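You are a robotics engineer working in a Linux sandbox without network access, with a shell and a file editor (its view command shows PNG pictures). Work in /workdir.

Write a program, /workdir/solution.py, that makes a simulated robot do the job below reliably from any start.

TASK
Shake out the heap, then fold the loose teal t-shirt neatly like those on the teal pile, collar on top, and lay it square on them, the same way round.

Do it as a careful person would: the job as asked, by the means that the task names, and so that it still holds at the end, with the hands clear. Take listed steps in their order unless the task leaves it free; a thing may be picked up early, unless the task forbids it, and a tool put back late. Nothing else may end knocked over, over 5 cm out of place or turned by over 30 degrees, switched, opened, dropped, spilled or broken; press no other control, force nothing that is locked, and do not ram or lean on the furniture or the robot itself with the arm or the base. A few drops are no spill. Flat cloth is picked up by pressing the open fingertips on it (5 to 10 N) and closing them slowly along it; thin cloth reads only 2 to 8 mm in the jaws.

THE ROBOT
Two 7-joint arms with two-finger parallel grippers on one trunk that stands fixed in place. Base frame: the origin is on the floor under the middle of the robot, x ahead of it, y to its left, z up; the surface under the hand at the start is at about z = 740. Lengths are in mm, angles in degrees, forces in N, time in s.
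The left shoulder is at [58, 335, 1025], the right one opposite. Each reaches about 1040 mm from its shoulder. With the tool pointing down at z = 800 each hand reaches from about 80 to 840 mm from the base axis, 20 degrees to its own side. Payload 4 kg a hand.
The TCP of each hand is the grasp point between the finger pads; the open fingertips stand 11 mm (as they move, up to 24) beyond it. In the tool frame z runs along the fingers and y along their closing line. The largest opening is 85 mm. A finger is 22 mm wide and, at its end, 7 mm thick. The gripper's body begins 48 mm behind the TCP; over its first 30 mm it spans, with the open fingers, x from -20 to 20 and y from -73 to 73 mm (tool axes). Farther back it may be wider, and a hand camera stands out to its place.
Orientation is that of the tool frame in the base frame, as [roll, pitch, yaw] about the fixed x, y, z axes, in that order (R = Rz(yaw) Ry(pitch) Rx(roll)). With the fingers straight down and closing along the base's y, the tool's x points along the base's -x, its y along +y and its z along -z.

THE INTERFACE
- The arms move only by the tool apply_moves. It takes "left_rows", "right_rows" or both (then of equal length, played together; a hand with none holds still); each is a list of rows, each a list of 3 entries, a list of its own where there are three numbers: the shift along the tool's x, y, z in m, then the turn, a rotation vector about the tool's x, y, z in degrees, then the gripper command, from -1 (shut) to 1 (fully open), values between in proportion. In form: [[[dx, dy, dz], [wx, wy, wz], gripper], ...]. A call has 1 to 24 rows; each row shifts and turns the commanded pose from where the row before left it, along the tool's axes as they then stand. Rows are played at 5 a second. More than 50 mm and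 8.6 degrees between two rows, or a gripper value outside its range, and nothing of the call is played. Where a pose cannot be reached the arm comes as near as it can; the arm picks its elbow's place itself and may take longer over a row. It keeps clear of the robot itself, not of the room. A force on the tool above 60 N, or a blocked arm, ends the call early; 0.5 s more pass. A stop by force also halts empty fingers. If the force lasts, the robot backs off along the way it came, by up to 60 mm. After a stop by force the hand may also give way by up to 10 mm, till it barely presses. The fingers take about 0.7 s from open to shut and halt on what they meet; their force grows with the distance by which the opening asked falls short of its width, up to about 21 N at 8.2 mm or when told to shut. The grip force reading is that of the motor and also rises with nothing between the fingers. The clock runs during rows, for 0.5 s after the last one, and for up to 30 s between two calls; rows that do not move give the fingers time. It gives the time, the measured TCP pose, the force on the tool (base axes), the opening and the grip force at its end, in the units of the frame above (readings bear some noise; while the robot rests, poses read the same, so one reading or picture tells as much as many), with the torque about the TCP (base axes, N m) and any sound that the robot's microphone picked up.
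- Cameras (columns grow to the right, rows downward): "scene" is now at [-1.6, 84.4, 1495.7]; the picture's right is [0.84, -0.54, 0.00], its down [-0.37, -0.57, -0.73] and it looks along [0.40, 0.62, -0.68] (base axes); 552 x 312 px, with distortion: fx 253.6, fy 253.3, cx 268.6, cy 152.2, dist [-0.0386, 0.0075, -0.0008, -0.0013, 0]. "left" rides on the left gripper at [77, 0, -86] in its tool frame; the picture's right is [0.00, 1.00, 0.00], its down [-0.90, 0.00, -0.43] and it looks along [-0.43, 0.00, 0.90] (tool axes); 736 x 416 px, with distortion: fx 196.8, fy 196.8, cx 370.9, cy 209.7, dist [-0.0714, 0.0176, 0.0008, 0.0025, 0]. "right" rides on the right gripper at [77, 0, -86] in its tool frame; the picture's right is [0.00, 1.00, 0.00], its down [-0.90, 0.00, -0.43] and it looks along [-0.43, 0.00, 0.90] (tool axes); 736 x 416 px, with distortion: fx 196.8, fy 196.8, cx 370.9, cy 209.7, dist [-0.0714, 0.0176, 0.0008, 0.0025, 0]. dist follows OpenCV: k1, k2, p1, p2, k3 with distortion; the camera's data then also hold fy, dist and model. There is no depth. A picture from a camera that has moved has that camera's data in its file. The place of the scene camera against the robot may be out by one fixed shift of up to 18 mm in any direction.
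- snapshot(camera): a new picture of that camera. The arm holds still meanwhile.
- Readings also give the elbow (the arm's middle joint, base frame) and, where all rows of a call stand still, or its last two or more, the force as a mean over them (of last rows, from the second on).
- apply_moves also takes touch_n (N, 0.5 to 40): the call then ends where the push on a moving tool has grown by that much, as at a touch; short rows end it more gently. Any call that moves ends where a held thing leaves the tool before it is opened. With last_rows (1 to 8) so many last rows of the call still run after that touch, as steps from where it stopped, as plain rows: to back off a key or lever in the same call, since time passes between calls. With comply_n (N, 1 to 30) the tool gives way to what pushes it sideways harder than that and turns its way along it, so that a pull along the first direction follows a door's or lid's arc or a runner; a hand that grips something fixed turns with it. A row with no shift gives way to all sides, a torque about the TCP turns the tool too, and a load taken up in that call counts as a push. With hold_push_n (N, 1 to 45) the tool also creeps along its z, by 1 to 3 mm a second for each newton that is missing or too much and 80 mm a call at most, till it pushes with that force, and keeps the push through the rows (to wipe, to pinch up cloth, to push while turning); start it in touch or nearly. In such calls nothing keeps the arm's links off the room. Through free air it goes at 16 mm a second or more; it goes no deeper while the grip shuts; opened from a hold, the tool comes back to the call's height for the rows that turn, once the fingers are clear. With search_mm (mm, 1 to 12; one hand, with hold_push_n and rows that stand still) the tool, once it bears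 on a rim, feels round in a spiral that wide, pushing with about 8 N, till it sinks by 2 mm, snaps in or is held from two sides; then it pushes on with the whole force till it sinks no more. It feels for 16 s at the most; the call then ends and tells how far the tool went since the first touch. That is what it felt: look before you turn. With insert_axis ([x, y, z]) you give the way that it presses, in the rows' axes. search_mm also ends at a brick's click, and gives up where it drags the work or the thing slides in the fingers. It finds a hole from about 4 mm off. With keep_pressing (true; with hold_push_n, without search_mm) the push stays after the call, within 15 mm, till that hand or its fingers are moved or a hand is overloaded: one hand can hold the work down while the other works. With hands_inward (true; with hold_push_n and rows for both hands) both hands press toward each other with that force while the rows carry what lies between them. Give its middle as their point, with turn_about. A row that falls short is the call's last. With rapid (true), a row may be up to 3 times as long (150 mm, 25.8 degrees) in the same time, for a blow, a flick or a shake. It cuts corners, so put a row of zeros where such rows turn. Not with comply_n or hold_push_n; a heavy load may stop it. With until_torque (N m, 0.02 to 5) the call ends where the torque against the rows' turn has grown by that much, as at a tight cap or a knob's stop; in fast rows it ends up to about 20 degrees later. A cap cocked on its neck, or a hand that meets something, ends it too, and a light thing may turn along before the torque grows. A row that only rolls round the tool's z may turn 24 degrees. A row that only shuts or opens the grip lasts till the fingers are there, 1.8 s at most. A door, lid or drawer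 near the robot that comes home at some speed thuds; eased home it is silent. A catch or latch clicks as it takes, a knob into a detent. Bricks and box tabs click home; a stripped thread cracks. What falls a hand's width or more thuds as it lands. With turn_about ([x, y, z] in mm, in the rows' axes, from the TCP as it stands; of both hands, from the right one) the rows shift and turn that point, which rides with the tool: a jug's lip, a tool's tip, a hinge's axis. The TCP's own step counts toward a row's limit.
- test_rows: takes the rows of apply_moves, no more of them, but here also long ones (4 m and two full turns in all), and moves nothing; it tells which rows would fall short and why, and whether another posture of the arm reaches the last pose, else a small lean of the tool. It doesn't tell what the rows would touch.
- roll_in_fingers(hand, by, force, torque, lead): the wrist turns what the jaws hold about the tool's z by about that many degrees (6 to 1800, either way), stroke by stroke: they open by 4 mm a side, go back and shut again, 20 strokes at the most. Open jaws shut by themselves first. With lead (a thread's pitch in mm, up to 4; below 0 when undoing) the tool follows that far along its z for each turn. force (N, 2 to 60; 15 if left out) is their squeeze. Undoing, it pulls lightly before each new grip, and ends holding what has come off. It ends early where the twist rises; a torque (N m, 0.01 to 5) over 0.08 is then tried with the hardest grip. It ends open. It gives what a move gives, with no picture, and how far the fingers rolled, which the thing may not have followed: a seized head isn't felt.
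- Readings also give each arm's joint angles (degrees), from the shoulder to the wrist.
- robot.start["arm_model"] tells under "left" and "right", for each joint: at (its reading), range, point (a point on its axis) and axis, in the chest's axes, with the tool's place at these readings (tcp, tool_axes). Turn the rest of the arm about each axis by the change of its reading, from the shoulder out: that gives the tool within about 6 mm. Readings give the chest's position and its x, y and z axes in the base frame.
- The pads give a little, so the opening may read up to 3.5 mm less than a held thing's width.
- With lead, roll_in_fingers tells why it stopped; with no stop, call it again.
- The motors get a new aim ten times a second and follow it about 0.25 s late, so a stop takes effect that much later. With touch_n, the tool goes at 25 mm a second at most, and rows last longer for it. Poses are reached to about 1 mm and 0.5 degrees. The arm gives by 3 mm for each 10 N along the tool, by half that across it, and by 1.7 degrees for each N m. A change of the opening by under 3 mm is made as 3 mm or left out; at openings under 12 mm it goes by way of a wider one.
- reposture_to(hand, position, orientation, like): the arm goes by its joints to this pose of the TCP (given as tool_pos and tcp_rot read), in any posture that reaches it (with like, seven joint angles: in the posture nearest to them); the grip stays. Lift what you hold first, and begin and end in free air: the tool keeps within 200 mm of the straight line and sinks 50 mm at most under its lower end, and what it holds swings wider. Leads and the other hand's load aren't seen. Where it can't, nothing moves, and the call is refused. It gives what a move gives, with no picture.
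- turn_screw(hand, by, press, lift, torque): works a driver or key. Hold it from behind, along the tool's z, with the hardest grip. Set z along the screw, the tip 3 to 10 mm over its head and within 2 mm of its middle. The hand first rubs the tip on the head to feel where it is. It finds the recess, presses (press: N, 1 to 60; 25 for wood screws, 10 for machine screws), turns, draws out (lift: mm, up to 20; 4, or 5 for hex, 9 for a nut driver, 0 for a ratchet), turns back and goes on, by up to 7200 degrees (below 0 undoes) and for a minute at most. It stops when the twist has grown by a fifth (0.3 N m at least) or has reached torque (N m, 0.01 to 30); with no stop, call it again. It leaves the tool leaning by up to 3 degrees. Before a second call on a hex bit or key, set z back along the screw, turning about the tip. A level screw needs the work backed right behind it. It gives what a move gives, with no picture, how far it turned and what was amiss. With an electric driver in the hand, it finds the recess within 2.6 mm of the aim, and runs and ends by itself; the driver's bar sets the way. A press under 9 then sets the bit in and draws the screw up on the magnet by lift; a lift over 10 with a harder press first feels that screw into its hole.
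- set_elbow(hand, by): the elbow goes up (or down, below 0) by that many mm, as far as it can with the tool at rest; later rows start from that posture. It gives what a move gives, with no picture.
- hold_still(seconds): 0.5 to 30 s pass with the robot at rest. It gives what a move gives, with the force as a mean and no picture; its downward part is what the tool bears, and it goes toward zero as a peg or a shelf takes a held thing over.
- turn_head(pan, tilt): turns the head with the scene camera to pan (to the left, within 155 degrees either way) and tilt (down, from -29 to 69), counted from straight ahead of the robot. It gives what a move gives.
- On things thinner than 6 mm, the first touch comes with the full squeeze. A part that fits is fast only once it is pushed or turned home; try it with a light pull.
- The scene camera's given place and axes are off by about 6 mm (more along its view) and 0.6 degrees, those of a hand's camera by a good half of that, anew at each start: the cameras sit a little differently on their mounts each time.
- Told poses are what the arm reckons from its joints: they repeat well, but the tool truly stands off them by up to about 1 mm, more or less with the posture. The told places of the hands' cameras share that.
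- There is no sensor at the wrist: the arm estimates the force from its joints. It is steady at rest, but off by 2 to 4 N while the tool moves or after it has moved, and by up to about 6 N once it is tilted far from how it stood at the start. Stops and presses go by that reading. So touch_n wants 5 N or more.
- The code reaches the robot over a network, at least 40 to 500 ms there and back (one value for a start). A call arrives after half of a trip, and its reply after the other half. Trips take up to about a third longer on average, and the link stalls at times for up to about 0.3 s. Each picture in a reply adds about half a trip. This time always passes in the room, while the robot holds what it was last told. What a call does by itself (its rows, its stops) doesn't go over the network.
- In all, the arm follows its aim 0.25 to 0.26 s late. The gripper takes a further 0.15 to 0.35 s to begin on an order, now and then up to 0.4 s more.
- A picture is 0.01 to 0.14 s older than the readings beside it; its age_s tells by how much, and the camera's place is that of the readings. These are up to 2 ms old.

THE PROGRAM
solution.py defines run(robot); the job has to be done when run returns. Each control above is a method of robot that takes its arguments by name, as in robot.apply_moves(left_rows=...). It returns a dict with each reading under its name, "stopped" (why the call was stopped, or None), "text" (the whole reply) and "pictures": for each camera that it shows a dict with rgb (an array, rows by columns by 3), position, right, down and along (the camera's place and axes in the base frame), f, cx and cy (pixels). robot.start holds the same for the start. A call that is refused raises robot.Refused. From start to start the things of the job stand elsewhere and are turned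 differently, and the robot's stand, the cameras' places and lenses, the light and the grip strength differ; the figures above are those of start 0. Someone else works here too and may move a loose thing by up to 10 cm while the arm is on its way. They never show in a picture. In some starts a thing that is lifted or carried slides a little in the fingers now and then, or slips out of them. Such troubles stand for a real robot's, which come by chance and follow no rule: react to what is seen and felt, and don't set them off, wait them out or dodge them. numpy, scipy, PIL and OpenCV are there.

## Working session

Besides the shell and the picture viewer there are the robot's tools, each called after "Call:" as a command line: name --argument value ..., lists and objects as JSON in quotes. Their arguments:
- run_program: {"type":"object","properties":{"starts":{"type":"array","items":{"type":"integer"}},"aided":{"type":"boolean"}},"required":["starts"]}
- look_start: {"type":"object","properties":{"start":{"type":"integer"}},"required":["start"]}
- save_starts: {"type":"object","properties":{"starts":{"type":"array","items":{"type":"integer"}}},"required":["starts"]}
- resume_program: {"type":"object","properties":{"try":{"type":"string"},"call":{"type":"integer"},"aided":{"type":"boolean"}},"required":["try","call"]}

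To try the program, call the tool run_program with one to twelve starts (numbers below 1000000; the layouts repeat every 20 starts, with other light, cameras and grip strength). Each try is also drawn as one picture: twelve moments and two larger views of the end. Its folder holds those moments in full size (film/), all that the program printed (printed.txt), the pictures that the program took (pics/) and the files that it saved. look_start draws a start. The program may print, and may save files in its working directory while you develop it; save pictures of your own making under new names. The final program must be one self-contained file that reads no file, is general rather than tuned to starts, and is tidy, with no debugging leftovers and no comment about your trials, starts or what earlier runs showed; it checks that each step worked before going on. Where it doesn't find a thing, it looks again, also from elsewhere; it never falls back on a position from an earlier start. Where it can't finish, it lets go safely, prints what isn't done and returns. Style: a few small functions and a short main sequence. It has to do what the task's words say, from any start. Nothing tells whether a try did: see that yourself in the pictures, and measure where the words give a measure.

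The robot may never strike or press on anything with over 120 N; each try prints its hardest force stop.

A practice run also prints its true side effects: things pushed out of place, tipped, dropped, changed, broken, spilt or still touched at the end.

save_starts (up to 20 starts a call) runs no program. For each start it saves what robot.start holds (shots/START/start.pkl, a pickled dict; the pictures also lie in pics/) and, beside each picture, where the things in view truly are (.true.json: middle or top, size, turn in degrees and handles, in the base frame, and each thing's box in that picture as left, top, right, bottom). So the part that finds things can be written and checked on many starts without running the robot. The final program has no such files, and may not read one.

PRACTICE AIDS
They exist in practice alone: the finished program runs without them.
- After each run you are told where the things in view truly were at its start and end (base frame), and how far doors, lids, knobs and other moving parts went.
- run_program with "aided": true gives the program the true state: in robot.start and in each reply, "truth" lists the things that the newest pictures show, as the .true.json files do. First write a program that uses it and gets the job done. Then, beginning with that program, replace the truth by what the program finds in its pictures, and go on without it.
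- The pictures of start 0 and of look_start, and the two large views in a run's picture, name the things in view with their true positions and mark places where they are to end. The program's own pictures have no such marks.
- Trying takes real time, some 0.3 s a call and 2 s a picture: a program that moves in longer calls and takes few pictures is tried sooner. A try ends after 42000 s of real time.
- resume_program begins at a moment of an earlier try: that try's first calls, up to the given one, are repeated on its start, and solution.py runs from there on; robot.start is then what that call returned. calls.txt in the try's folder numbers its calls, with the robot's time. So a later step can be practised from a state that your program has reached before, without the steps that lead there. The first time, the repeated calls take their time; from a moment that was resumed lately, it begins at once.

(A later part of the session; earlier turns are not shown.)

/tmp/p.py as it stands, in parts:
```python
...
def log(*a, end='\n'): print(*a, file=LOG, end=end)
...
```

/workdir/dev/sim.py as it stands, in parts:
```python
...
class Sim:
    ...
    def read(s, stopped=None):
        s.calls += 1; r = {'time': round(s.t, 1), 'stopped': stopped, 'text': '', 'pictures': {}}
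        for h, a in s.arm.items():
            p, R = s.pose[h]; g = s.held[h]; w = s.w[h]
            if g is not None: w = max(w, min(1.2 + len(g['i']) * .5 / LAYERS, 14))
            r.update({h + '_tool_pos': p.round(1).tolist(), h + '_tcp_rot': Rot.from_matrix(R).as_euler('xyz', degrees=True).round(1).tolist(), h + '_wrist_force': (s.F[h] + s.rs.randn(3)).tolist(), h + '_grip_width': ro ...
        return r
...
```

```bash
cd /workdir/dev; for n in 72 73 74 75 76 77 78 79 80 81 82 83; do echo == $n; grep -E '^## (lay|hold|release thin)|Trace|Error|FLAT' ../runs/017_start$n/log.txt | sed -E 's/\[.*\]//; s/score=0?//; s/\.[0-9]+ (short|yoke|area|up)/ \1/g; s/## //; s/shrink.*cost/c/' | awk '/^lay/{printf "\n%s |", $4" "$5" "$6" "$7" "$8" "$9" "$10; next}{printf " %s", $0}' | cut -c1-150; echo; done
```

```text
== 72

139 .19 out=14 short=241 yoke=241 area=31937 up=0.00 | hold heap   .31
33 .23 out=10 short=245 yoke=196 area=36987 up=0.00 | hold tip   .30
-50 .37 out=14 short=229 yoke=229 area=71812 up=0.00 | hold ends   .37
-76 .38 out=14 short=193 yoke=171 area=86012 up=0.00 | hold corner   .38
-68 .39 out=12 short=106 yoke=6 area=136443 up=1.00 | hold top 400   .48 c=10.04
178 .48 out=14 short=90 yoke=90 area=143143 up=0.00 | hold side 350   .48 c=26.79
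87 .51 out=8 short=14 yoke=10 area=159012 up=0.00 | FLAT 8

== 73

30 .22 out=8 short=271 yoke=271 area=31143 up=0.00 | hold heap   .27
33 .25 out=12 short=252 yoke=252 area=54025 up=0.00 | hold tip   .40
-34 .26 out=60 short=226 yoke=189 area=75256 up=1.00 | hold ends   .28
-47 .34 out=8 short=218 yoke=19 area=94506 up=0.00 | hold corner   .34
77 .41 out=29 short=77 yoke=10 area=141850 up=1.00 | hold hem 335   .49 c=1.42
-10 .43 out=10 short=55 yoke=55 area=146243 up=1.00 | hold top 400   .53 c=14.12
-176 .51 out=6 short=68 yoke=68 area=149656 up=0.00 | hold side 350   .51 c=68.18
86 .58 out=7 short=15 yoke=8 area=162568 up=0.00 | FLAT 9

== 74

-74 .19 out=12 short=266 yoke=266 area=28731 up=0.00 | hold heap   .30
-96 .30 out=16 short=215 yoke=215 area=44843 up=0.00 | hold tip   .43
-30 .27 out=40 short=243 yoke=160 area=67856 up=0.00 | hold ends   .27
-43 .34 out=15 short=271 yoke=26 area=82181 up=0.00 | hold corner   .48
-88 .44 out=20 short=62 yoke=25 area=142906 up=0.00 | hold top 400   .56 c=21.55
-180 .57 out=5 short=87 yoke=87 area=143075 up=0.00 | hold side 350   .57 c=61.27
84 .52 out=12 short=23 yoke=6 area=160912 up=0.00 | hold hem 300   .55 c=2.70
2 .68 out=8 short=32 yoke=32 area=161231 up=1.00 | hold top 400   .68 c=21.67
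-180 .59 out=12 short=93 yoke=93 area=144118 up=0.00 | hold side 350   .59 c=22.24
94 .50 out=14 short=54 yoke=54 area=153581 up=0.00 | hold hem 335   .50 c=11.61
1 .38 out=10 short=55 yoke=51 area=138656 up=1.00 | hold side 350   .59 c=6.35
85 .44 out=9 short=54 yoke=22 area=144637 up=0.00 | hold top 455   .57 c=25.05
-178 .62 out=8 short=80 yoke=80 area=150856 up=0.00 | hold side 350   .62 c=44.00
86 .48 out=17 short=36 yoke=36 area=155943 up=0.00 | FLAT 15

== 75

-89 .21 out=18 short=237 yoke=237 area=30750 up=0.00 | hold heap   .30
-74 .31 out=4 short=199 yoke=199 area=52212 up=0.00 | hold tip   .31
-50 .32 out=26 short=294 yoke=294 area=53237 up=0.00 | hold ends   .34
-112 .37 out=12 short=245 yoke=245 area=92581 up=0.00 | hold corner   .39
-78 .57 out=14 short=12 yoke=7 area=163818 up=1.00 | hold top 455   .57 c=17.74
172 .62 out=10 short=116 yoke=116 area=139593 up=0.00 | hold side 350   .62 c=19.47
86 .61 out=14 short=24 yoke=9 area=161900 up=0.00 | hold hem 300   .61 c=5.46
0 .71 out=10 short=19 yoke=19 area=168725 up=1.00 | hold side 350   .71 c=15.27
84 .66 out=11 short=14 yoke=14 area=166368 up=0.00 | FLAT 10

== 76

-170 .17 out=16 short=247 yoke=247 area=30050 up=0.00 | hold heap   .28
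-76 .30 out=14 short=216 yoke=216 area=50443 up=0.00 | hold tip   .30
-56 .32 out=24 short=280 yoke=280 area=56300 up=0.00 | hold ends   .34
-111 .35 out=16 short=261 yoke=261 area=73762 up=0.00 | hold corner   .37
-72 .44 out=14 short=116 yoke=16 area=138606 up=1.00 | hold top 400   .49 c=9.61
-180 .56 out=6 short=64 yoke=64 area=153487 up=0.00 | hold side 350   .56 c=29.53
92 .53 out=9 short=36 yoke=36 area=158156 up=0.00 | hold hem 300   .53 c=5.43
2 .51 out=7 short=43 yoke=43 area=153531 up=1.00 | hold side 350   .51 c=10.45
84 .51 out=22 short=31 yoke=31 area=158868 up=0.00 | hold top 455   .53 c=27.68
-180 .53 out=6 short=137 yoke=137 area=129725 up=0.00 | hold side 350   .53 c=29.77
84 .54 out=10 short=73 yoke=73 area=149662 up=0.00 | hold hem 335   .57 c=14.81
0 .44 out=18 short=50 yoke=42 area=145800 up=1.00 | hold top 400   .57 c=15.78
-176 .58 out=8 short=114 yoke=114 area=141037 up=0.00 | hold side 350   .58 c=49.70

== 77

116 .19 out=14 short=260 yoke=260 area=29450 up=0.00 | hold heap   .33
127 .34 out=28 short=295 yoke=295 area=53656 up=0.00 | hold tip   .36
-30 .28 out=64 short=248 yoke=197 area=61381 up=0.00 | hold ends   .28
-39 .54 out=8 short=233 yoke=-4 area=110350 up=1.00 | hold top 400   .54 c=4.75
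-180 .51 out=8 short=66 yoke=66 area=151950 up=0.00 | hold side 350   .51 c=70.97
84 .64 out=4 short=29 yoke=6 area=163418 up=0.00 | hold hem 335   .64 c=18.14
160 .34 out=16 short=125 yoke=125 area=128937 up=1.00 | hold hem 335   .49 c=2.66
4 .43 out=21 short=63 yoke=63 area=135743 up=1.00 | hold top 400   .49 c=36.32
-178 .51 out=8 short=83 yoke=83 area=142937 up=0.00 | hold side 350   .51 c=54.33
86 .54 out=13 short=33 yoke=2 area=160875 up=0.00 | hold top 455   .62 c=29.17
177 .63 out=9 short=108 yoke=108 area=143662 up=0.00 | hold side 350   .63 c=29.08
86 .51 out=8 short=31 yoke=4 area=159543 up=0.00 | FLAT 13

== 78

-170 .17 out=18 short=256 yoke=256 area=31037 up=0.00 | hold heap   .30
165 .30 out=16 short=194 yoke=194 area=49518 up=0.00 | hold tip   .36
-55 .30 out=56 short=256 yoke=223 area=58237 up=0.00 | hold ends   .30
-51 .45 out=14 short=223 yoke=29 area=96906 up=1.00 | hold corner   .45
-87 .50 out=13 short=49 yoke=33 area=150243 up=0.00 | hold top 400   .58 c=25.69
-178 .54 out=5 short=86 yoke=86 area=141956 up=0.00 | hold side 350   .54 c=75.04
84 .62 out=6 short=25 yoke=4 area=164968 up=0.00 | hold hem 335   .62 c=13.91
2 .44 out=14 short=57 yoke=23 area=142568 up=1.00 | hold top 400   .57 c=13.61
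-179 .60 out=7 short=119 yoke=119 area=137643 up=0.00 | hold side 350   .60 c=28.49
84 .47 out=23 short=107 yoke=107 area=138700 up=0.00 | hold hem 300   .50 c=2.50
11 .51 out=10 short=93 yoke=93 area=150525 up=1.00 | hold side 350   .51 c=9.21
80 .60 out=7 short=36 yoke=2 area=160837 up=0.00 | FLAT 13

== 79

-144 .18 out=24 short=283 yoke=283 area=27925 up=0.00 | hold heap   .23
146 .23 out=24 short=276 yoke=276 area=48281 up=0.00 | hold tip   .35
-34 .32 out=32 short=245 yoke=245 area=58462 up=1.00 | hold ends   .32 release thin   w=0.00
115 .33 out=18 short=241 yoke=241 area=90950 up=0.00 | hold corner   .40
76 .59 out=11 short=39 yoke=-2 area=162825 up=0.00 | hold top 455   .59 c=33.14
176 .63 out=9 short=111 yoke=111 area=144043 up=0.00 | hold side 350   .63 c=37.60
83 .65 out=6 short=28 yoke=5 area=164093 up=0.00 | hold hem 300   .65 c=2.54
3 .55 out=10 short=43 yoke=43 area=158125 up=1.00 | hold side 350   .55 c=7.32
80 .66 out=8 short=41 yoke=4 area=162581 up=0.00 | hold top 455   .67 c=28.08
178 .63 out=5 short=102 yoke=102 area=144175 up=0.00 | hold side 350   .63 c=38.12
86 .78 out=7 short=6 yoke=6 area=169856 up=0.00 | FLAT 12

== 80

107 .16 out=32 short=282 yoke=282 area=28612 up=0.00 | hold heap   .28
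132 .23 out=11 short=254 yoke=254 area=45000 up=1.00 | hold tip   .31
-135 .32 out=27 short=293 yoke=10 area=78525 up=0.00 | hold ends   .36
24 .27 out=53 short=266 yoke=70 area=87568 up=0.00 | hold corner   .43
75 .52 out=9 short=57 yoke=8 area=153543 up=1.00 | hold hem 300   .58 c=10.80
-6 .39 out=17 short=94 yoke=94 area=143350 up=1.00 | hold top 400   .43 c=30.17
-178 .59 out=4 short=109 yoke=109 area=140743 up=0.00 | hold side 350   .59 c=55.45
84 .56 out=9 short=39 yoke=4 area=160750 up=0.00 | hold top 455   .65 c=28.51
176 .60 out=6 short=101 yoke=101 area=143406 up=0.00 | hold side 350   .60 c=26.51
86 .53 out=15 short=39 yoke=8 area=155881 up=0.00 | hold hem 335   .60 c=12.55
71 .32 out=38 short=153 yoke=60 area=120700 up=1.00 | hold hem 335   .49 c=2.72
0 .43 out=24 short=83 yoke=83 area=128931 up=1.00 | hold top 400   .45 c=12.62
-180 .52 out=6 short=126 yoke=126 area=132262 up=0.00 | hold side 350   .52 c=42.94

== 81

72 .17 out=12 short=272 yoke=272 area=28262 up=0.00 | hold heap   .23
154 .20 out=8 short=246 yoke=246 area=59875 up=0.00 | hold tip   .32
-30 .23 out=30 short=230 yoke=226 area=50593 up=0.00 | hold ends   .23
34 .26 out=18 short=228 yoke=42 area=89381 up=0.00 | hold tip   .31
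-29 .37 out=18 short=241 yoke=219 area=60862 up=0.00 | hold ends   .37
-33 .28 out=14 short=285 yoke=75 area=66793 up=0.00 | hold corner   .28
66 .43 out=21 short=245 yoke=196 area=71812 up=0.00 | hold tip   .47
-128 .39 out=12 short=286 yoke=40 area=65687 up=0.00 | hold tip   .42
-32 .33 out=32 short=237 yoke=237 area=62512 up=0.00 | hold ends   .33
-48 .46 out=12 short=174 yoke=4 area=115337 up=0.00 | hold top 455   .46 c=6.89
176 .57 out=8 short=94 yoke=94 area=143950 up=1.00 | hold side 350   .57 c=45.59
82 .56 out=19 short=40 yoke=40 area=161375 up=1.00 | hold hem 335   .56 c=8.38
1 .59 out=12 short=52 yoke=52 area=155987 up=1.00 | hold side 350   .59 c=10.49
87 .59 out=8 short=44 yoke=44 area=159393 up=0.00 | hold top 455   .59 c=28.42

== 82

-142 .18 out=20 short=283 yoke=283 area=27712 up=0.00 | hold heap   .23
30 .24 out=14 short=246 yoke=246 area=54981 up=0.00 | hold tip   .34
-34 .37 out=32 short=266 yoke=266 area=55500 up=0.00 | hold ends   .37
113 .46 out=8 short=236 yoke=236 area=105675 up=0.00 | hold hem 335   .46 c=6.17
-1 .41 out=26 short=48 yoke=48 area=139562 up=0.00 | hold top 400   .57 c=16.10
-175 .53 out=13 short=129 yoke=129 area=132300 up=1.00 | hold side 350   .53 c=179.50
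80 .67 out=10 short=45 yoke=45 area=162256 up=0.00 | hold hem 300   .67 c=6.16
0 .68 out=12 short=32 yoke=32 area=163887 up=1.00 | hold side 350   .68 c=30.12
80 .57 out=12 short=41 yoke=2 area=161493 up=0.00 | hold top 455   .59 c=26.44
177 .62 out=8 short=103 yoke=103 area=144087 up=0.00 | hold side 350   .62 c=29.72
83 .64 out=10 short=26 yoke=5 area=165218 up=0.00 | FLAT 12

== 83

14 .22 out=24 short=288 yoke=288 area=29375 up=0.00 | hold heap   .30
158 .32 out=22 short=284 yoke=284 area=50668 up=0.00 | hold tip   .43
-138 .27 out=21 short=289 yoke=46 area=66043 up=0.00 | hold tip   .36
-38 .17 out=94 short=266 yoke=266 area=68450 up=0.00 | hold ends   .21
-43 .33 out=13 short=252 yoke=30 area=89850 up=0.00 | hold corner   .39
-82 .50 out=12 short=70 yoke=18 area=144237 up=1.00 | hold top 400   .62 c=7.45
-176 .56 out=12 short=33 yoke=33 area=160331 up=0.00 | hold side 350   .56 c=38.32
96 .55 out=13 short=48 yoke=48 area=155900 up=0.00 | hold hem 335   .55 c=12.84
163 .41 out=34 short=126 yoke=126 area=142718 up=1.00 | hold top 400   .54 c=33.59
179 .68 out=10 short=29 yoke=29 area=163793 up=0.00 | hold side 350   .68 c=35.25
94 .56 out=11 short=40 yoke=40 area=158606 up=0.00 | hold hem 300   .56 c=5.80
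-2 .61 out=7 short=39 yoke=39 area=159456 up=1.00 | hold side 350   .61 c=10.34
86 .65 out=7 short=11 yoke=11 area=165106 up=0.00 | FLAT 14
```

```bash
cd /workdir/dev; cat fin.py | head -30; K=.8 python fin.py 017 strip,packet,laid 72 73 74 75 77 78 79 82 83; for n in 72 73 74 75 77 78 79 82 83; do echo == $n; sed -n '/FLAT/,$p' ../runs/017_start$n/log.txt | grep -E '^## (strip|collar|packet|release (thin|dropped|off)|laid)|Trace' | cut -c1-120; done
```

```text
# fin.py RUN starts.. : rectified strip / packet / back views
import sys,re,tv,cv2,numpy as np
m=tv.m; run=sys.argv[1]; kinds=sys.argv[2].split(','); R=[]
for s in sys.argv[3:]:
    L=tv.lays(run,s); N=[l for l in open(f'/workdir/runs/{run}_start{s}/log.txt') if l.startswith('##') and not l.startswith(('## hold','## release'))]
    for kind in kinds:
        k=[i for i,e in enumerate(L) if e[1]==kind]
        if not k: continue
        e=L[k[-1]]; pose=np.array(list(map(float,N[k[-1]].split()[2:5]))); z={'strip':6,'lay':3,'packet':16,'work':38,'home':38}.get(kind,56); K=float(__import__('os').environ.get('K',1))
        box={'strip':(-25,495,-140,140),'lay':(-40,500,-290,290)}.get(kind,(-160,160,-150,150)); im=tv.crop(tv.load(e[2]),pose,z,K,box); im=np.clip(im*(122/np.median(im[im.min(2)>20])),0,255).astype(np.uint8)
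        O={'strip':m.STRIP,'lay':m.SHIRT}.get(kind,m.PACKET); px=lambda q:np.int32(np.c_[-box[2]-q[:,1],box[1]-q[:,0]]/K)
        for a,b in zip(O,np.roll(O,1,0)):
            for p in px(np.linspace(a,b,2+int(np.linalg.norm(a-b)/5))): im[p[1],p[0]]=255,60,60
        q=re.search(r"truth (\[.*?\]) neck (\S+ \S+)",e[3])
        if q:
            c=np.array([list(map(float,x.split()))[:2] for x in eval(q[1])+[q[2]]])
            for i,p in enumerate(px(m.local(c,pose))): cv2.circle(im,tuple(map(int,p)),2,[(255,160,0),(255,0,255),(255,255,255)][i//2],-1)
        cv2.putText(im,'%s %s'%(s,kind),(3,14),0,.5,(255,255,0)); R.append(im)
rows=[[]]
for im in R:
    if sum(i.shape[1] for i in rows[-1])+im.shape[1]>1910: rows.append([])
    rows[-1].append(im)
rows=[np.hstack([np.pad(i,((0,max(j.shape[0] for j in r)-i.shape[0]),(0,0),(0,0))) for i in r]) for r in rows]; w=max(r.shape[1] for r in rows)
cv2.imwrite('/tmp/a.jpg',np.vstack([np.pad(r,((0,0),(0,w-r.shape[1]),(0,0))) for r in rows])[...,::-1],[1,92])
== 72
## strip 512 9 86  z=5.00 out=8.39 width=205.10 hemwidth=187.71 hem=5.70
## collar 491 -293 86  z=6.00 along=-23.50 across=7.49 width=195.36
## packet 508 56 86  z=12.00 out=21.97 length=241.23 width=221.37
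## packet 508 54 87  z=12.00 out=21.97 length=239.87 width=221.10
## release dropped  [] area=0.00
## release off  [] short=29.66 aside=-0.75
## laid 464 354 6  z=55.00 out=11.86 top=7.36 middle=2.99
== 73
## strip 529 -6 84  z=5.00 out=4.00 width=194.63 hemwidth=188.34 hem=-0.17
## collar 501 -292 84  z=6.00 along=-15.56 across=-17.83 width=194.48
## packet 548 52 84  z=12.00 out=10.39 length=244.80 width=207.51
## packet 549 54 83  z=12.00 out=10.00 length=243.92 width=206.81
## release dropped  [] area=0.00
## release off  [] short=24.86 aside=2.86
## laid 462 345 3  z=55.00 out=2.98 top=-0.03 middle=1.10
== 74
## strip 522 -25 84  z=5.00 out=16.00 width=203.14 hemwidth=178.22 hem=30.71
## collar 493 -291 84  z=6.00 along=20.28 across=8.27 width=208.65
## packet 535 96 96  z=12.00 out=40.00 length=242.29 width=240.80
## packet 533 95 98  z=12.00 out=43.18 length=246.25 width=244.96
## release dropped  [] area=93.75
## release off  [] short=92.69 aside=60.58
== 75
## strip 554 -29 87  z=5.00 out=10.00 width=209.89 hemwidth=205.70 hem=3.29
## collar 538 -293 87  z=6.00 along=-2.38 across=-26.60 width=210.09
## packet 582 56 85  z=12.00 out=25.18 length=246.31 width=228.87
## packet 583 56 85  z=12.00 out=24.00 length=246.31 width=227.67
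## release dropped  [] area=0.00
## release off  [] short=20.12 aside=10.19
## release off  [] short=17.17 aside=2.21
## laid 468 348 -4  z=55.00 out=15.68 top=-2.71 middle=9.74
== 77
## strip 522 -22 83  z=5.00 out=10.00 width=202.83 hemwidth=178.81 hem=11.08
## collar 488 -290 83  z=6.00 along=445.87 across=109.52 width=122.78
## collar 488 -290 83  z=6.00 along=8.71 across=-2.15 width=206.86
## packet 537 72 84  z=12.00 out=14.79 length=242.45 width=214.50
## packet 537 72 84  z=12.00 out=15.18 length=243.01 width=215.19
## release dropped  [] area=0.00
## release off  [] short=22.32 aside=-9.61
## release off  [] short=17.32 aside=-1.20
## laid 461 363 2  z=55.00 out=11.20 top=-0.15 middle=4.67
== 78
## strip 511 -23 80  z=5.00 out=6.00 width=198.58 hemwidth=179.06 hem=16.47
## collar 464 -287 80  z=6.00 along=-6.67 across=-4.49 width=200.38
## packet 534 65 78  z=12.00 out=8.00 length=234.44 width=205.14
## packet 534 64 78  z=12.00 out=8.00 length=233.91 width=204.26
## release dropped  [] area=0.00
## release off  [] short=-79.67 aside=46.68
== 79
## strip 558 -2 86  z=5.00 out=6.39 width=200.90 hemwidth=203.44 hem=-2.86
## collar 538 -293 86  z=6.00 along=-6.56 across=-12.72 width=200.08
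## packet 570 56 87  z=12.00 out=20.00 length=241.73 width=221.88
## packet 570 56 87  z=12.00 out=21.18 length=241.39 width=223.64
## release dropped  [] area=0.00
## release off  [] short=25.64 aside=12.26
## release off  [] short=17.50 aside=4.36
## laid 462 350 4  z=55.00 out=11.05 top=2.38 middle=-3.29
== 82
## strip 527 -24 83  z=5.00 out=6.00 width=216.76 hemwidth=172.78 hem=11.06
## collar 492 -290 83  z=6.00 along=546.23 across=52.40 width=62.67
## collar 492 -290 83  z=6.00 along=2.12 across=3.85 width=220.33
## packet 533 67 86  z=12.00 out=20.39 length=236.95 width=225.34
## packet 533 67 85  z=12.00 out=15.98 length=237.30 width=220.71
## release dropped  [] area=0.00
## release off  [] short=22.89 aside=6.72
## laid 505 357 -23  z=55.00 out=15.10 top=-3.56 middle=1.20
== 83
## strip 543 -42 85  z=5.00 out=14.39 width=208.47 hemwidth=198.72 hem=4.94
## collar 522 -292 85  z=6.00 along=6.17 across=-7.31 width=211.74
## packet 557 65 86  z=12.00 out=20.00 length=236.60 width=220.89
## packet 556 64 85  z=12.00 out=17.18 length=236.28 width=219.24
## release dropped  [] area=0.00
## release off  [] short=21.64 aside=10.86
## release off  [] short=18.16 aside=1.41
## laid 503 358 -12  z=55.00 out=14.87 top=-3.75 middle=2.34
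```

View /tmp/a.jpg

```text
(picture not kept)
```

```bash
cd /workdir/dev; cat sg.py pk.py; sed -n '/## packet/,$p' ../runs/017_start78/log.txt | cut -c1-170 | tail -n 42 | head -32; python pk.py 017 0,1,2,3,4,5 78 74 79
```

```text
# sg.py RUN starts : head-camera sightings with the print marks
import sys,re,glob,cv2,numpy as np,tv
m=tv.m; R=[]
for a in sys.argv[1:]:
    run,s=a.split(':'); d=f'/workdir/runs/{run}_start{s}'
    N=[l for l in open(d+'/log.txt') if l.startswith('## pile')]; L=open(d+'/log.txt').read()
    pile=np.array(list(map(float,re.findall(r'## pile (\S+ \S+ \S+)',L[:L.rindex('## packet')])[-1].split())))
    F=[f for f in sorted(glob.glob(d+'/pics/*scene.png')) if '/000_' not in f]
    if run=='015': F=F[:1]+F[2:]
    for i,f in enumerate(F[:2]):
        p=tv.load(f); h=m.PILE_HEIGHT+(36 if i else 0); im=tv.crop(p,pile,h,1.3,(-190,190,-150,150))
        class A: pass
        A.robot=A; A.snapshot=staticmethod(lambda camera:{'pictures':{'scene':p}})
        v=m.sight_print(A,pile,h); px=lambda q:np.int32(np.c_[150-q[:,1],190-q[:,0]]/1.3)
        for P in m.patches(p,h,True,pile[1]-m.MARGIN):
            for q in px(m.local(P.print,pile)):
                if 0<=q[1]<im.shape[0] and 0<=q[0]<im.shape[1]: im[q[1],q[0]]=255,0,0
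        if np.isfinite(v[0]): cv2.circle(im,tuple(map(int,px(v[None])[0])),4,(255,255,0),1)
        cv2.putText(im,'%s %.0f %.0f'%(a,*v),(3,14),0,.5,(255,255,0)); R.append(im)
R+=[R[0]*0]*(-len(R)%8); cv2.imwrite('/tmp/a.jpg',np.vstack([np.hstack(R[i:i+8]) for i in range(0,len(R),8)])[...,::-1],[1,92])
# pk.py RUN idx,idx.. starts : pictures taken after the last packet view (idx counted from there)
import sys,glob,re,cv2,numpy as np,tv
run=sys.argv[1]; R=[]
for s in sys.argv[3:]:
    last=[e for e in tv.lays(run,s) if e[1]=='packet'][-1][2]
    F=sorted(glob.glob(f'/workdir/runs/{run}_start{s}/pics/*.png')); k=[i for i,f in enumerate(F) if f.split('/')[-1][:3]==last.split('/')[-1][:3]][0]
    for j in map(int,sys.argv[2].split(',')):
        if k+j>=len(F): continue
        f=F[k+j]; im=cv2.imread(f)
        im=cv2.resize(im[110:240,150:320],(380,290)) if 'scene' in f else cv2.resize(im[20:384,130:606],(380,290))
        im=np.clip(im*(115/np.median(im)),0,255).astype(np.uint8); cv2.putText(im,s+' '+f.split('/')[-1][:-4],(3,14),0,.5,(0,255,255)); R.append(im)
R+=[R[0]*0]*(-len(R)%5); cv2.imwrite('/tmp/a.jpg',np.vstack([np.hstack(R[i:i+5]) for i in range(0,len(R),5)]))
c157  1 real 4 dt 0.9 t 402 | L 597 499 757 F 0 0 2 w 84.1 T 1 -5 6 q -10 53 15 81 -16 48 -39 
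c158  3 real 8 dt 2.2 t 404 | L 597 500 898 F 2 1 2 w 84.1 T -2 35 14 q -8 42 18 74 -13 66 -42 
c159  6 real 8 dt 2.0 t 406 | L 519 358 1081 F -1 -1 1 w 84.1 T 21 -10 -6 q -3 20 2 75 -1 84 4 | R 521 -130 981 F 0 3 -1 w 85.3 T -57 -2 -16 q 26 29 3 80 -1 71 -22 
c160 snap truth ['609 148 751', '521 181 763', '561 76 761', '506 70 745'] neck 550 156 742 open 0.25 top 780.0 pile 525 355 771 -27.0 pile 540 365 750 -25.0 
## pile 532 357 -27  z=33.00 error=18.79
c161 snap truth ['609 148 751', '521 181 763', '561 76 761', '506 70 745'] neck 550 156 742 open 0.25 top 780.0 pile 525 355 771 -27.0 pile 540 365 750 -25.0 
c162  4 real 9 dt 3.4 t 409 | L 501 67 1081 F -1 0 2 w 84.1 T 10 0 -3 q 28 28 -5 62 2 89 -32 | R 520 -264 979 F 1 2 0 w 85.3 T -44 14 0 q 11 24 5 88 -2 68 -6 
c163 snap truth ['609 148 751', '521 181 763', '561 76 761', '506 70 745'] neck 550 156 742 open 0.25 top 780.0 pile 525 355 771 -27.0 pile 540 365 750 -25.0 
## packet 534 64 78  z=12.00 out=8.00 length=233.91 width=204.26
c164  5 real 11 dt 3.3 t 413 | L 614 241 933 F 1 2 0 w 79.2 T -45 25 -20 q 2 43 -6 65 -3 77 3 | R 475 100 891 F -1 2 0 w 68.7 T -39 -18 -20 q 54 50 8 59 3 75 -59 
c165  5 real 9 dt 2.5 t 415 | R 475 169 796 F -1 4 -1 w 68.7 T -74 -11 -21 q 57 64 8 47 1 74 -63 
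c166  3 real 30 dt 1.3 t 416 | R 476 169 765 F 0 2 1 w 68.7 T -32 0 -1 q 57 66 8 48 1 71 -63 
c167  7 real 101 dt 2.4 t 419 | R 470 140 770 F 0 6 5 w 6.7 T -58 6 -11 q 56 61 8 58 2 64 -62 
c168  3 real 73 dt 1.5 t 420 | R 465 136 773 F 1 2 2 w 6.4 T -44 12 8 q 64 59 14 67 7 56 -70 
c169 snap truth ['608 148 751', '495 159 772', '560 76 762', '506 70 745'] neck 549 155 743 open 0.25 top 794.0 pile 525 355 771 -27.0 pile 540 365 750 -25.0 
c170  5 real 90 dt 2.9 t 423 | L 614 135 791 F -1 -1 0 w 79.2 T 38 -13 -5 q 12 54 -6 69 -4 60 -5 
c171  3 real 53 dt 1.5 t 425 | L 614 133 762 F 0 1 2 w 79.2 T -2 5 2 q 12 57 -6 70 -4 56 -5 
c172  7 real 72 dt 2.2 t 427 | L 614 100 773 F 0 7 14 w 8.1 T 2 7 -1 q 16 57 -6 68 -4 58 -8 
c173  1 real 32 dt 1.0 t 428 | L 609 96 790 F 0 0 0 w 7.5 T 7 5 -5 q 16 55 -6 68 -4 60 -8 | R 465 137 796 F -1 2 -1 w 6.4 T -50 -11 -15 q 64 57 14 66 7 59 -70 
c174 snap truth ['605 98 783', '497 157 798', '561 73 764', '506 70 745'] neck 553 122 771 open 0.22 top 818.0 pile 525 355 771 -27.0 pile 540 365 750 -25.0 
c175 snap truth ['605 98 783', '498 157 798', '561 73 764', '506 70 745'] neck 553 121 771 open 0.22 top 818.0 pile 525 355 771 -27.0 pile 540 365 750 -25.0 
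c176  2 real 55 dt 2.8 t 431 | L 616 84 859 F -3 1 -1 w 7.5 T 20 -11 1 q 9 56 -12 57 -11 75 -4 | R 462 116 860 F 1 1 -1 w 6.4 T -29 -15 -9 q 52 44 5 76 -1 54 -57 
c177 snap truth ['611 85 852', '493 137 862', '558 58 806', '521 69 759'] neck 565 109 829 open 0.21 top 877.0 pile 525 355 771 -27.0 pile 540 365 750 -25.0 
## release dropped  [] area=0.00
c178  6 real 56 dt 2.5 t 433 | L 583 -66 957 F -3 1 -1 w 7.5 T 4 -6 5 q 26 49 -10 51 -9 75 -22 | R 425 -32 956 F 2 2 0 w 6.4 T -46 -5 -32 q 54 20 10 102 10 48 -60 
c179  17 real 128 dt 5.0 t 438 | L 403 492 1000 F -1 -3 0 w 7.5 T 43 -15 -15 q -10 16 20 97 -5 73 -43 | R 339 341 1001 F 0 3 -1 w 6.1 T -45 -17 -10 q 62 46 -13 52 12 61 0
c180  12 real 101 dt 3.3 t 442 | L 602 407 828 F -1 0 3 w 7.5 T -5 3 -4 q 0 45 15 82 -12 54 -56 | R 539 260 827 F 0 3 0 w 6.1 T -31 -29 -30 q 46 60 -12 52 14 48 15 
c181 snap truth ['598 401 821', '517 272 814', '513 371 787', '480 352 814'] neck 575 403 808 open 0.22 top 847.0 pile 532 351 771 -29.0 pile 540 365 750 -25.0 
## release off  [] short=-79.67 aside=46.68
c182  14 real 149 dt 5.0 t 446 | L 612 102 805 F -4 -1 1 w 7.5 T 10 -33 -7 q 21 54 5 66 -13 64 -69 | R 508 -22 804 F 3 3 0 w 6.1 T -26 25 -12 q 28 43 -9 94 9 36 15 
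## release  ['609 99', '510 -19', '0 0'] h=41.39
c183  9 real 85 dt 4.0 t 450 | L 612 170 936 F 0 -3 1 w 80.3 T 48 -16 -8 q 15 44 6 61 -12 80 -65 | R 510 -91 936 F 0 2 -1 w 80.9 T -37 -1 -17 q 17 28 -13 92 5 52 24 
```

View /tmp/a.jpg

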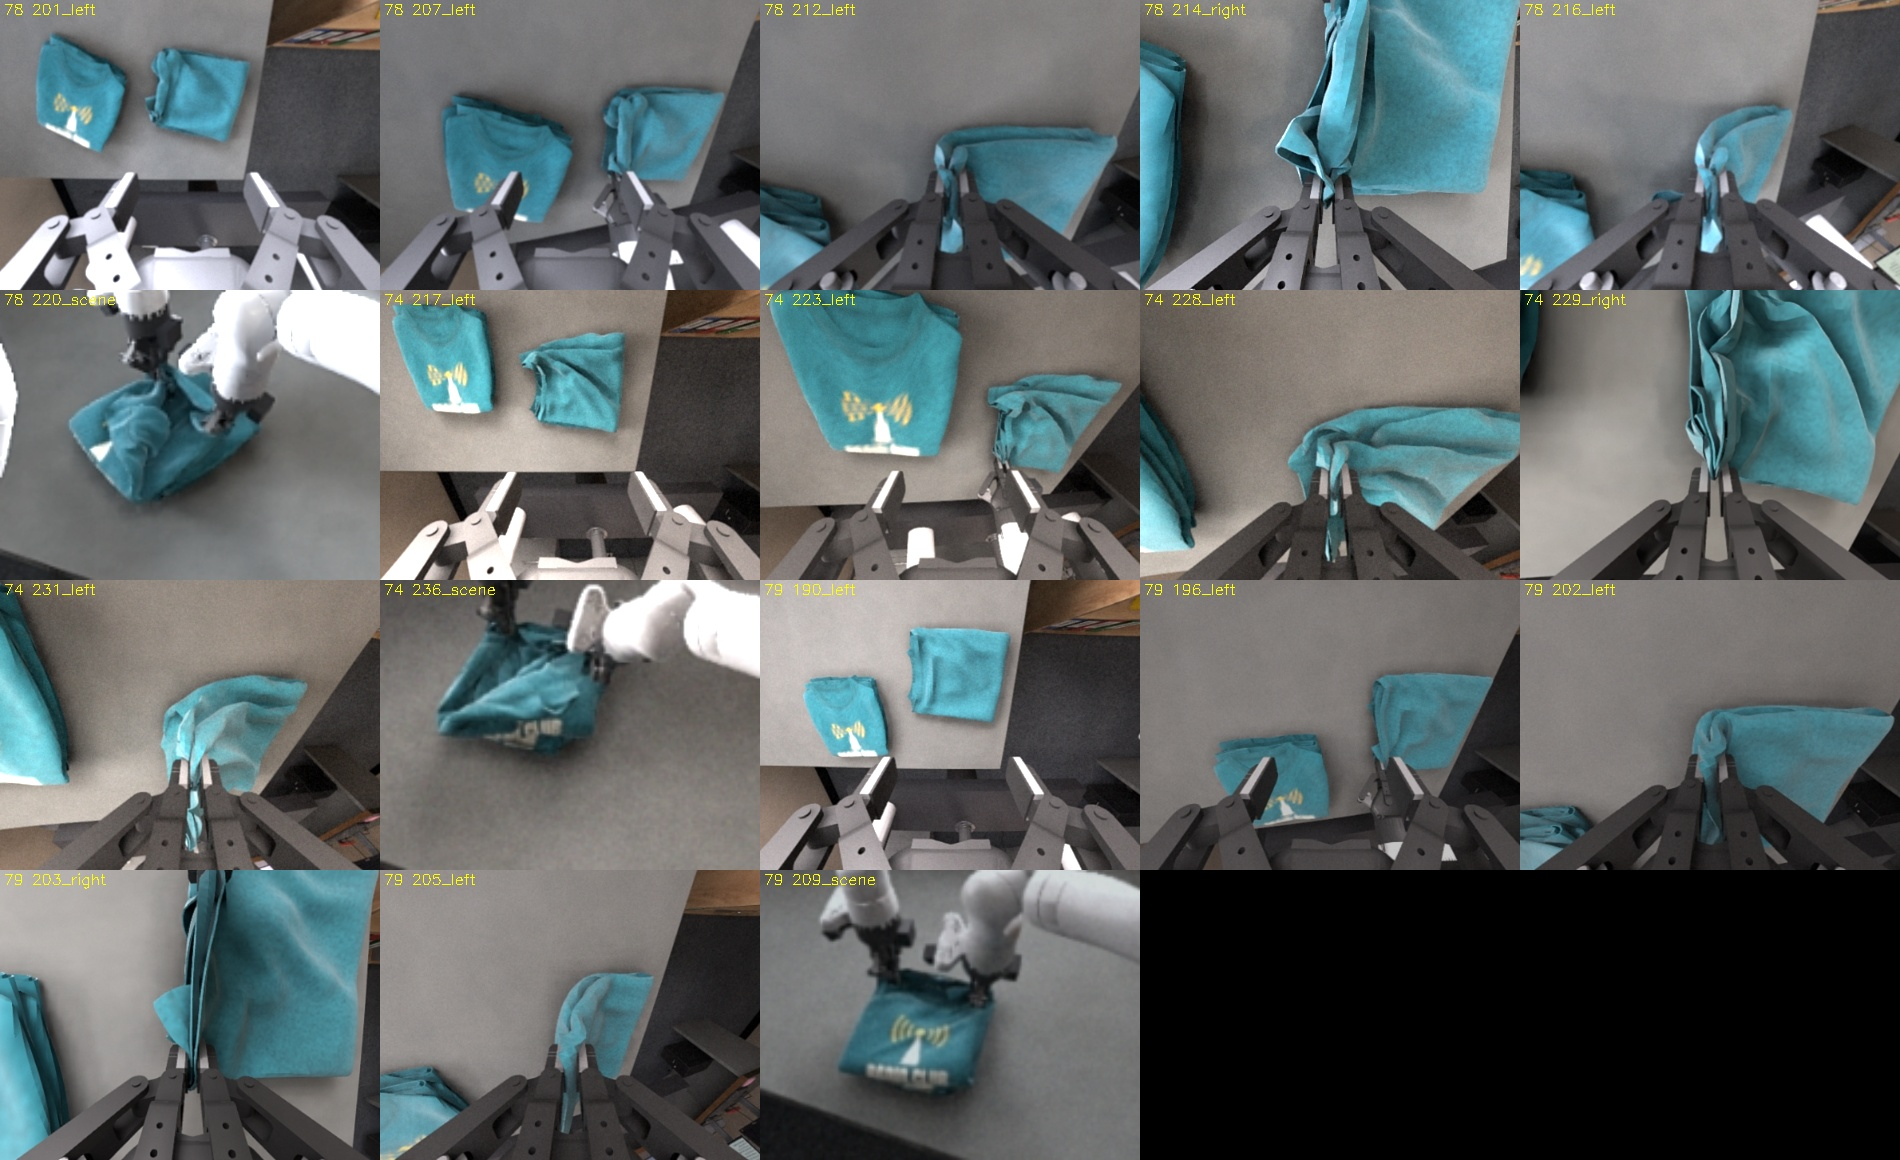

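```bash
cd /workdir/dev; cat lv.py; cat tv.py; cat vv.py
```

```text
import sys,re; sys.path.insert(0,'/workdir/dev')
import tv,cv2,numpy as np
m=tv.m; R=[]
for a in sys.argv[2:]:
    s,n=map(int,a.split('.')); e=[x for x in tv.lays(sys.argv[1],s) if x[0]==n][0]; p=tv.load(e[2]); P=max(m.patches(p),key=lambda q:q.area); pose,_=m.fit(P,m.SHIRT)
    K=1.25; box=(-30,500,-285,285); im=tv.crop(p,pose,4,K,box).astype(np.float32); im=np.clip((im-np.percentile(im,2)*.7)*(150/np.median(im)),0,255).astype(np.uint8)
    px=lambda q:np.int32(np.c_[-box[2]-q[:,1],box[1]-q[:,0]]/K)
    for a_,b in zip(m.SHIRT,np.roll(m.SHIRT,1,0)):
        for q in px(np.linspace(a_,b,2+int(np.linalg.norm(a_-b)/5))): im[q[1],q[0]]=255,60,60
    q=re.search(r"truth (\[.*?\]) neck (\S+ \S+ \S+)",e[3])
    if q:
        c=np.array([list(map(float,x.split())) for x in eval(q[1])+[q[2]]])
        for i,r in enumerate(px(m.local(c[:,:2],pose))): cv2.circle(im,tuple(map(int,r)),2,(255,255,0),-1); cv2.putText(im,'%d'%(c[i,2]-740),(int(r[0])+4,int(r[1])),0,.4,(255,255,0))
    cv2.putText(im,a,(5,20),0,.6,(255,255,0)); R.append(im)
R+=[R[0]*0]*(-len(R)%4); cv2.imwrite('/tmp/a.jpg',np.vstack([np.hstack(R[i:i+4]) for i in range(0,len(R),4)])[...,::-1])
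import sys,glob,re,json,cv2,numpy as np,importlib.util
sp=importlib.util.spec_from_file_location('m','/workdir/dev/main.py'); m=importlib.util.module_from_spec(sp); sp.loader.exec_module(m)
def load(f):
    p=json.load(open(f[:-4]+'.json')); p={k:(np.array(v) if isinstance(v,list) else v) for k,v in p.items()}; p['rgb']=cv2.imread(f)[...,::-1].copy(); return p
def lays(run,s):
    "pictures of the lay notes, in order, with truth"
    d=f'/workdir/runs/{run}_start{s}'; F=sorted(f for f in glob.glob(d+'/pics/*.png') if '/000_' not in f); k=-1; out=[]; n=0
    for l in open(d+'/log.txt'):
        if ' snap' in l: k+=1; t=l
        if l.startswith('##') and not l.startswith(('## hold','## release')): n+=1; out.append((n,l.split()[1],F[k],t))
    return out
def crop(p,pose,z=5,k=1.,box=(-60,540,-330,330)):
    u,v=np.meshgrid(np.arange(box[2],box[3],k),np.arange(box[1],box[0],-k)); xy=m.placed(np.dstack([v,-u]),np.array(pose,float))
    import geo
    q=geo.project(p,np.c_[xy.reshape(-1,2),np.full(u.size,740.5+z)]).reshape(*u.shape,2).astype(np.float32)
    return cv2.remap(p['rgb'],q[...,0],q[...,1],cv2.INTER_CUBIC)
if __name__=='__main__':
    R=[]
    for a in sys.argv[2:]:
        s,n=map(int,a.split('.')); e=[x for x in lays(sys.argv[1],s) if x[0]==n][0]; p=load(e[2]); P=max(m.patches(p),key=lambda q:q.area); pose,_=m.fit(P,m.SHIRT)
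        im=crop(p,pose); im=np.clip(im*(120/np.median(im)),0,255).astype(np.uint8)
        for g in range(0,501,100): im[540-g,::4]=255,255,0
        for g in range(-300,301,100): im[::4,330+g]=255,255,0
        cv2.polylines(im,[np.int32(np.c_[330-m.SHIRT[:,1],540-m.SHIRT[:,0]])],True,(255,60,60)); cv2.putText(im,a,(5,20),0,.6,(255,255,0)); R.append(im)
    R+=[R[0]*0]*(-len(R)%3); cv2.imwrite('/tmp/a.jpg',np.vstack([np.hstack(R[i:i+3]) for i in range(0,len(R),3)])[...,::-1])
# vv.py run:s.n .. : stored top views
import sys,cv2,numpy as np
R=[cv2.imread('/workdir/runs/%s_start%s/v%02d.png'%(a.split(':')[0],a.split(':')[1].split('.')[0],int(a.split('.')[1]))) for a in sys.argv[2:]]
R=[np.clip(r*(115/np.median(r[r.min(2)>20])),0,255).astype(np.uint8) for r in R]; n=int(sys.argv[1])
R+=[R[0]*0]*(-len(R)%n); cv2.imwrite('/tmp/a.jpg',np.vstack([np.hstack(R[i:i+n]) for i in range(0,len(R),n)]),[1,92])
```

```bash
cd /workdir/dev; python lv.py 017 74.8 75.8 77.7 77.11 77.13 78.8 78.13 79.8 79.10 80.9 80.11 82.10
```

```text
(no output)
```

View /tmp/a.jpg

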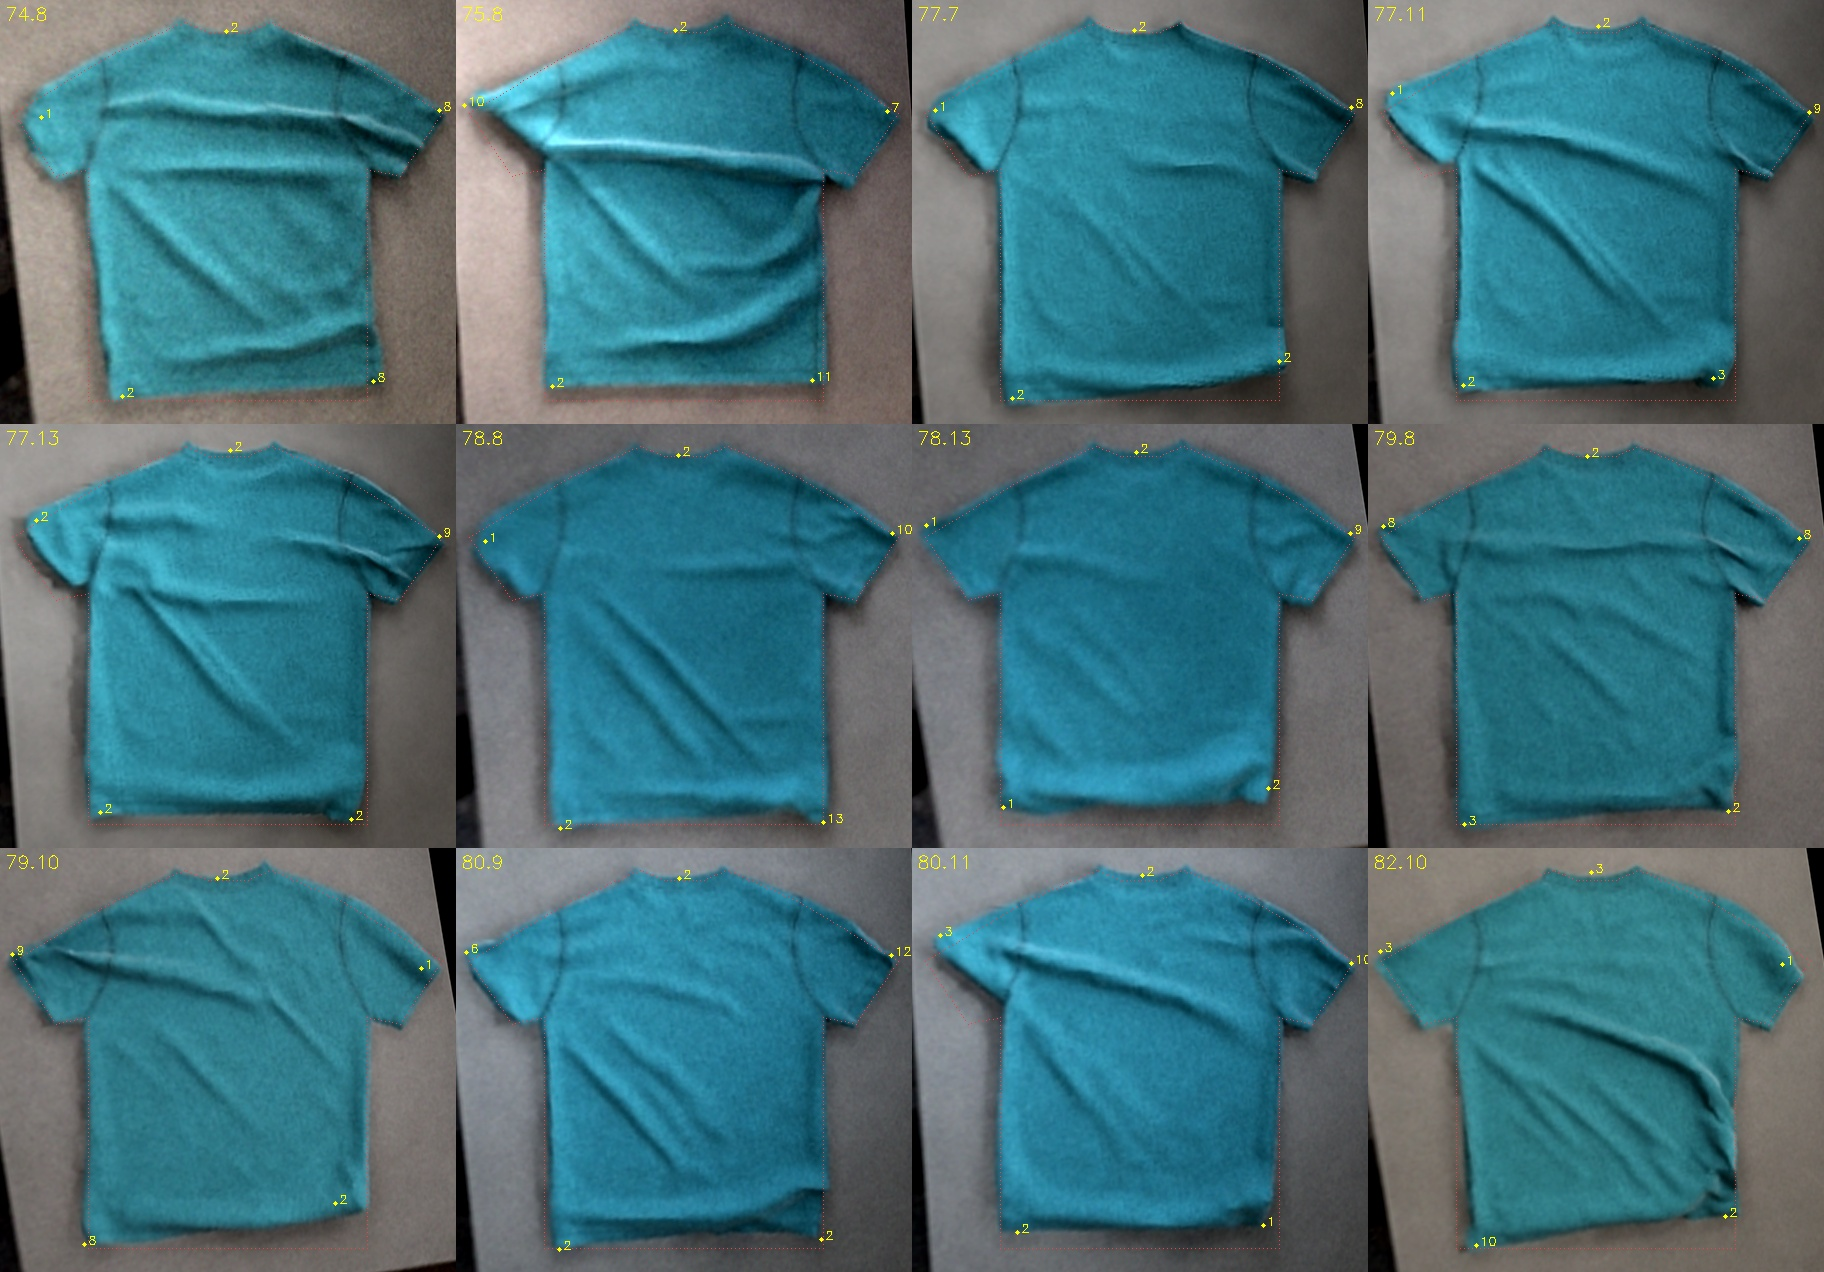

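```bash
cd /workdir/dev; for r in 016 017; do for d in ../runs/${r}_start*; do s=${d##*start}; python - $d $r $s <<'E'
import sys,re
L=open(sys.argv[1]+'/log.txt').read()
if '## packet' not in L: sys.exit()
T=L[L.rindex('## packet'):].split('\n')[1:14]
out=[]
for l in T:
    m=re.findall(r'\| ([LR]) (-?\d+) (-?\d+) (-?\d+) F (-?\d+) (-?\d+) (-?\d+) w (\S+)',l)
    if len(m)==1 and int(m[0][3])<800: out.append('%s z%s F%s w%s'%(m[0][0],m[0][3],m[0][6],m[0][7]))
print(sys.argv[2],sys.argv[3],' | '.join(out))
E
done; done; python lv.py 017 74.11 74.13 74.15 76.8 76.10 76.12 78.11 81.13 81.15 82.8 83.9 83.12
```

```text
016 60 R z796 F-1 w68.8 | R z764 F1 w68.8 | R z772 F10 w5.2 | R z774 F4 w5.2 | L z793 F1 w69.2 | L z765 F-1 w69.2 | L z770 F8 w4.0
016 62 R z794 F0 w68.9 | R z764 F1 w69.3 | R z772 F9 w7.3 | R z773 F9 w7.3 | L z792 F0 w69.6 | L z765 F1 w69.6 | L z770 F12 w7.3
016 63 R z796 F-1 w68.9 | R z765 F0 w68.9 | R z772 F11 w7.2 | R z775 F6 w6.7 | L z795 F0 w69.1 | L z764 F1 w69.1 | L z770 F12 w5.5
016 66 R z794 F0 w69.5 | R z764 F0 w69.5 | R z771 F11 w7.5 | R z774 F4 w6.8 | L z793 F-1 w68.8 | L z764 F1 w69.2 | L z769 F8 w5.2
016 68 R z794 F-3 w68.9 | R z765 F1 w68.9 | R z772 F4 w6.8 | R z774 F1 w6.5 | L z794 F-1 w68.9 | L z765 F-2 w69.2 | L z770 F9 w4.4
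016 69 R z794 F0 w69.2 | R z766 F0 w69.5 | R z771 F7 w7.1 | R z773 F3 w6.8 | L z794 F0 w69.2 | L z765 F1 w69.2 | L z771 F7 w7.7
017 72 R z792 F0 w69.2 | R z765 F2 w69.2 | R z771 F8 w6.1 | R z775 F5 w4.8 | L z792 F2 w79.2 | L z763 F3 w79.2 | L z771 F12 w6.1
017 73 R z793 F0 w73.1 | R z764 F2 w73.1 | R z770 F6 w6.4 | R z774 F2 w6.4 | L z790 F0 w84.0 | L z761 F1 w84.0 | L z771 F8 w6.4
017 74 R z793 F0 w69.0 | R z765 F-1 w69.0 | R z769 F5 w7.0 | R z772 F0 w6.6 | L z792 F-2 w79.2 | L z764 F-1 w79.2 | L z772 F8 w7.0
017 75 R z793 F2 w73.6 | R z764 F1 w73.6 | R z771 F4 w7.2 | R z772 F7 w6.8 | L z789 F-1 w85.2 | L z760 F0 w85.2 | L z770 F9 w6.8
017 77 R z794 F0 w74.9 | R z763 F1 w74.9 | R z771 F9 w8.3 | R z774 F2 w8.0 | L z792 F1 w84.5 | L z759 F0 w84.5 | L z771 F13 w6.7
017 78 R z796 F-1 w68.7 | R z765 F1 w68.7 | R z770 F5 w6.7 | R z773 F2 w6.4 | L z791 F0 w79.2 | L z762 F2 w79.2 | L z773 F14 w8.1
017 79 R z793 F-1 w74.1 | R z763 F1 w74.1 | R z771 F5 w6.4 | R z774 F4 w6.4 | L z791 F-1 w85.1 | L z760 F-1 w85.1 | L z771 F10 w6.9
017 82 R z795 F-1 w69.5 | R z765 F1 w69.5 | R z769 F5 w6.1 | R z772 F2 w4.4 | L z792 F0 w78.8 | L z763 F0 w79.2 | L z770 F8 w7.6
017 83 R z792 F2 w74.8 | R z764 F1 w74.8 | R z773 F10 w8.4 | R z773 F14 w7.6 | L z789 F0 w85.3 | L z760 F0 w85.3 | L z771 F11 w7.6
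```

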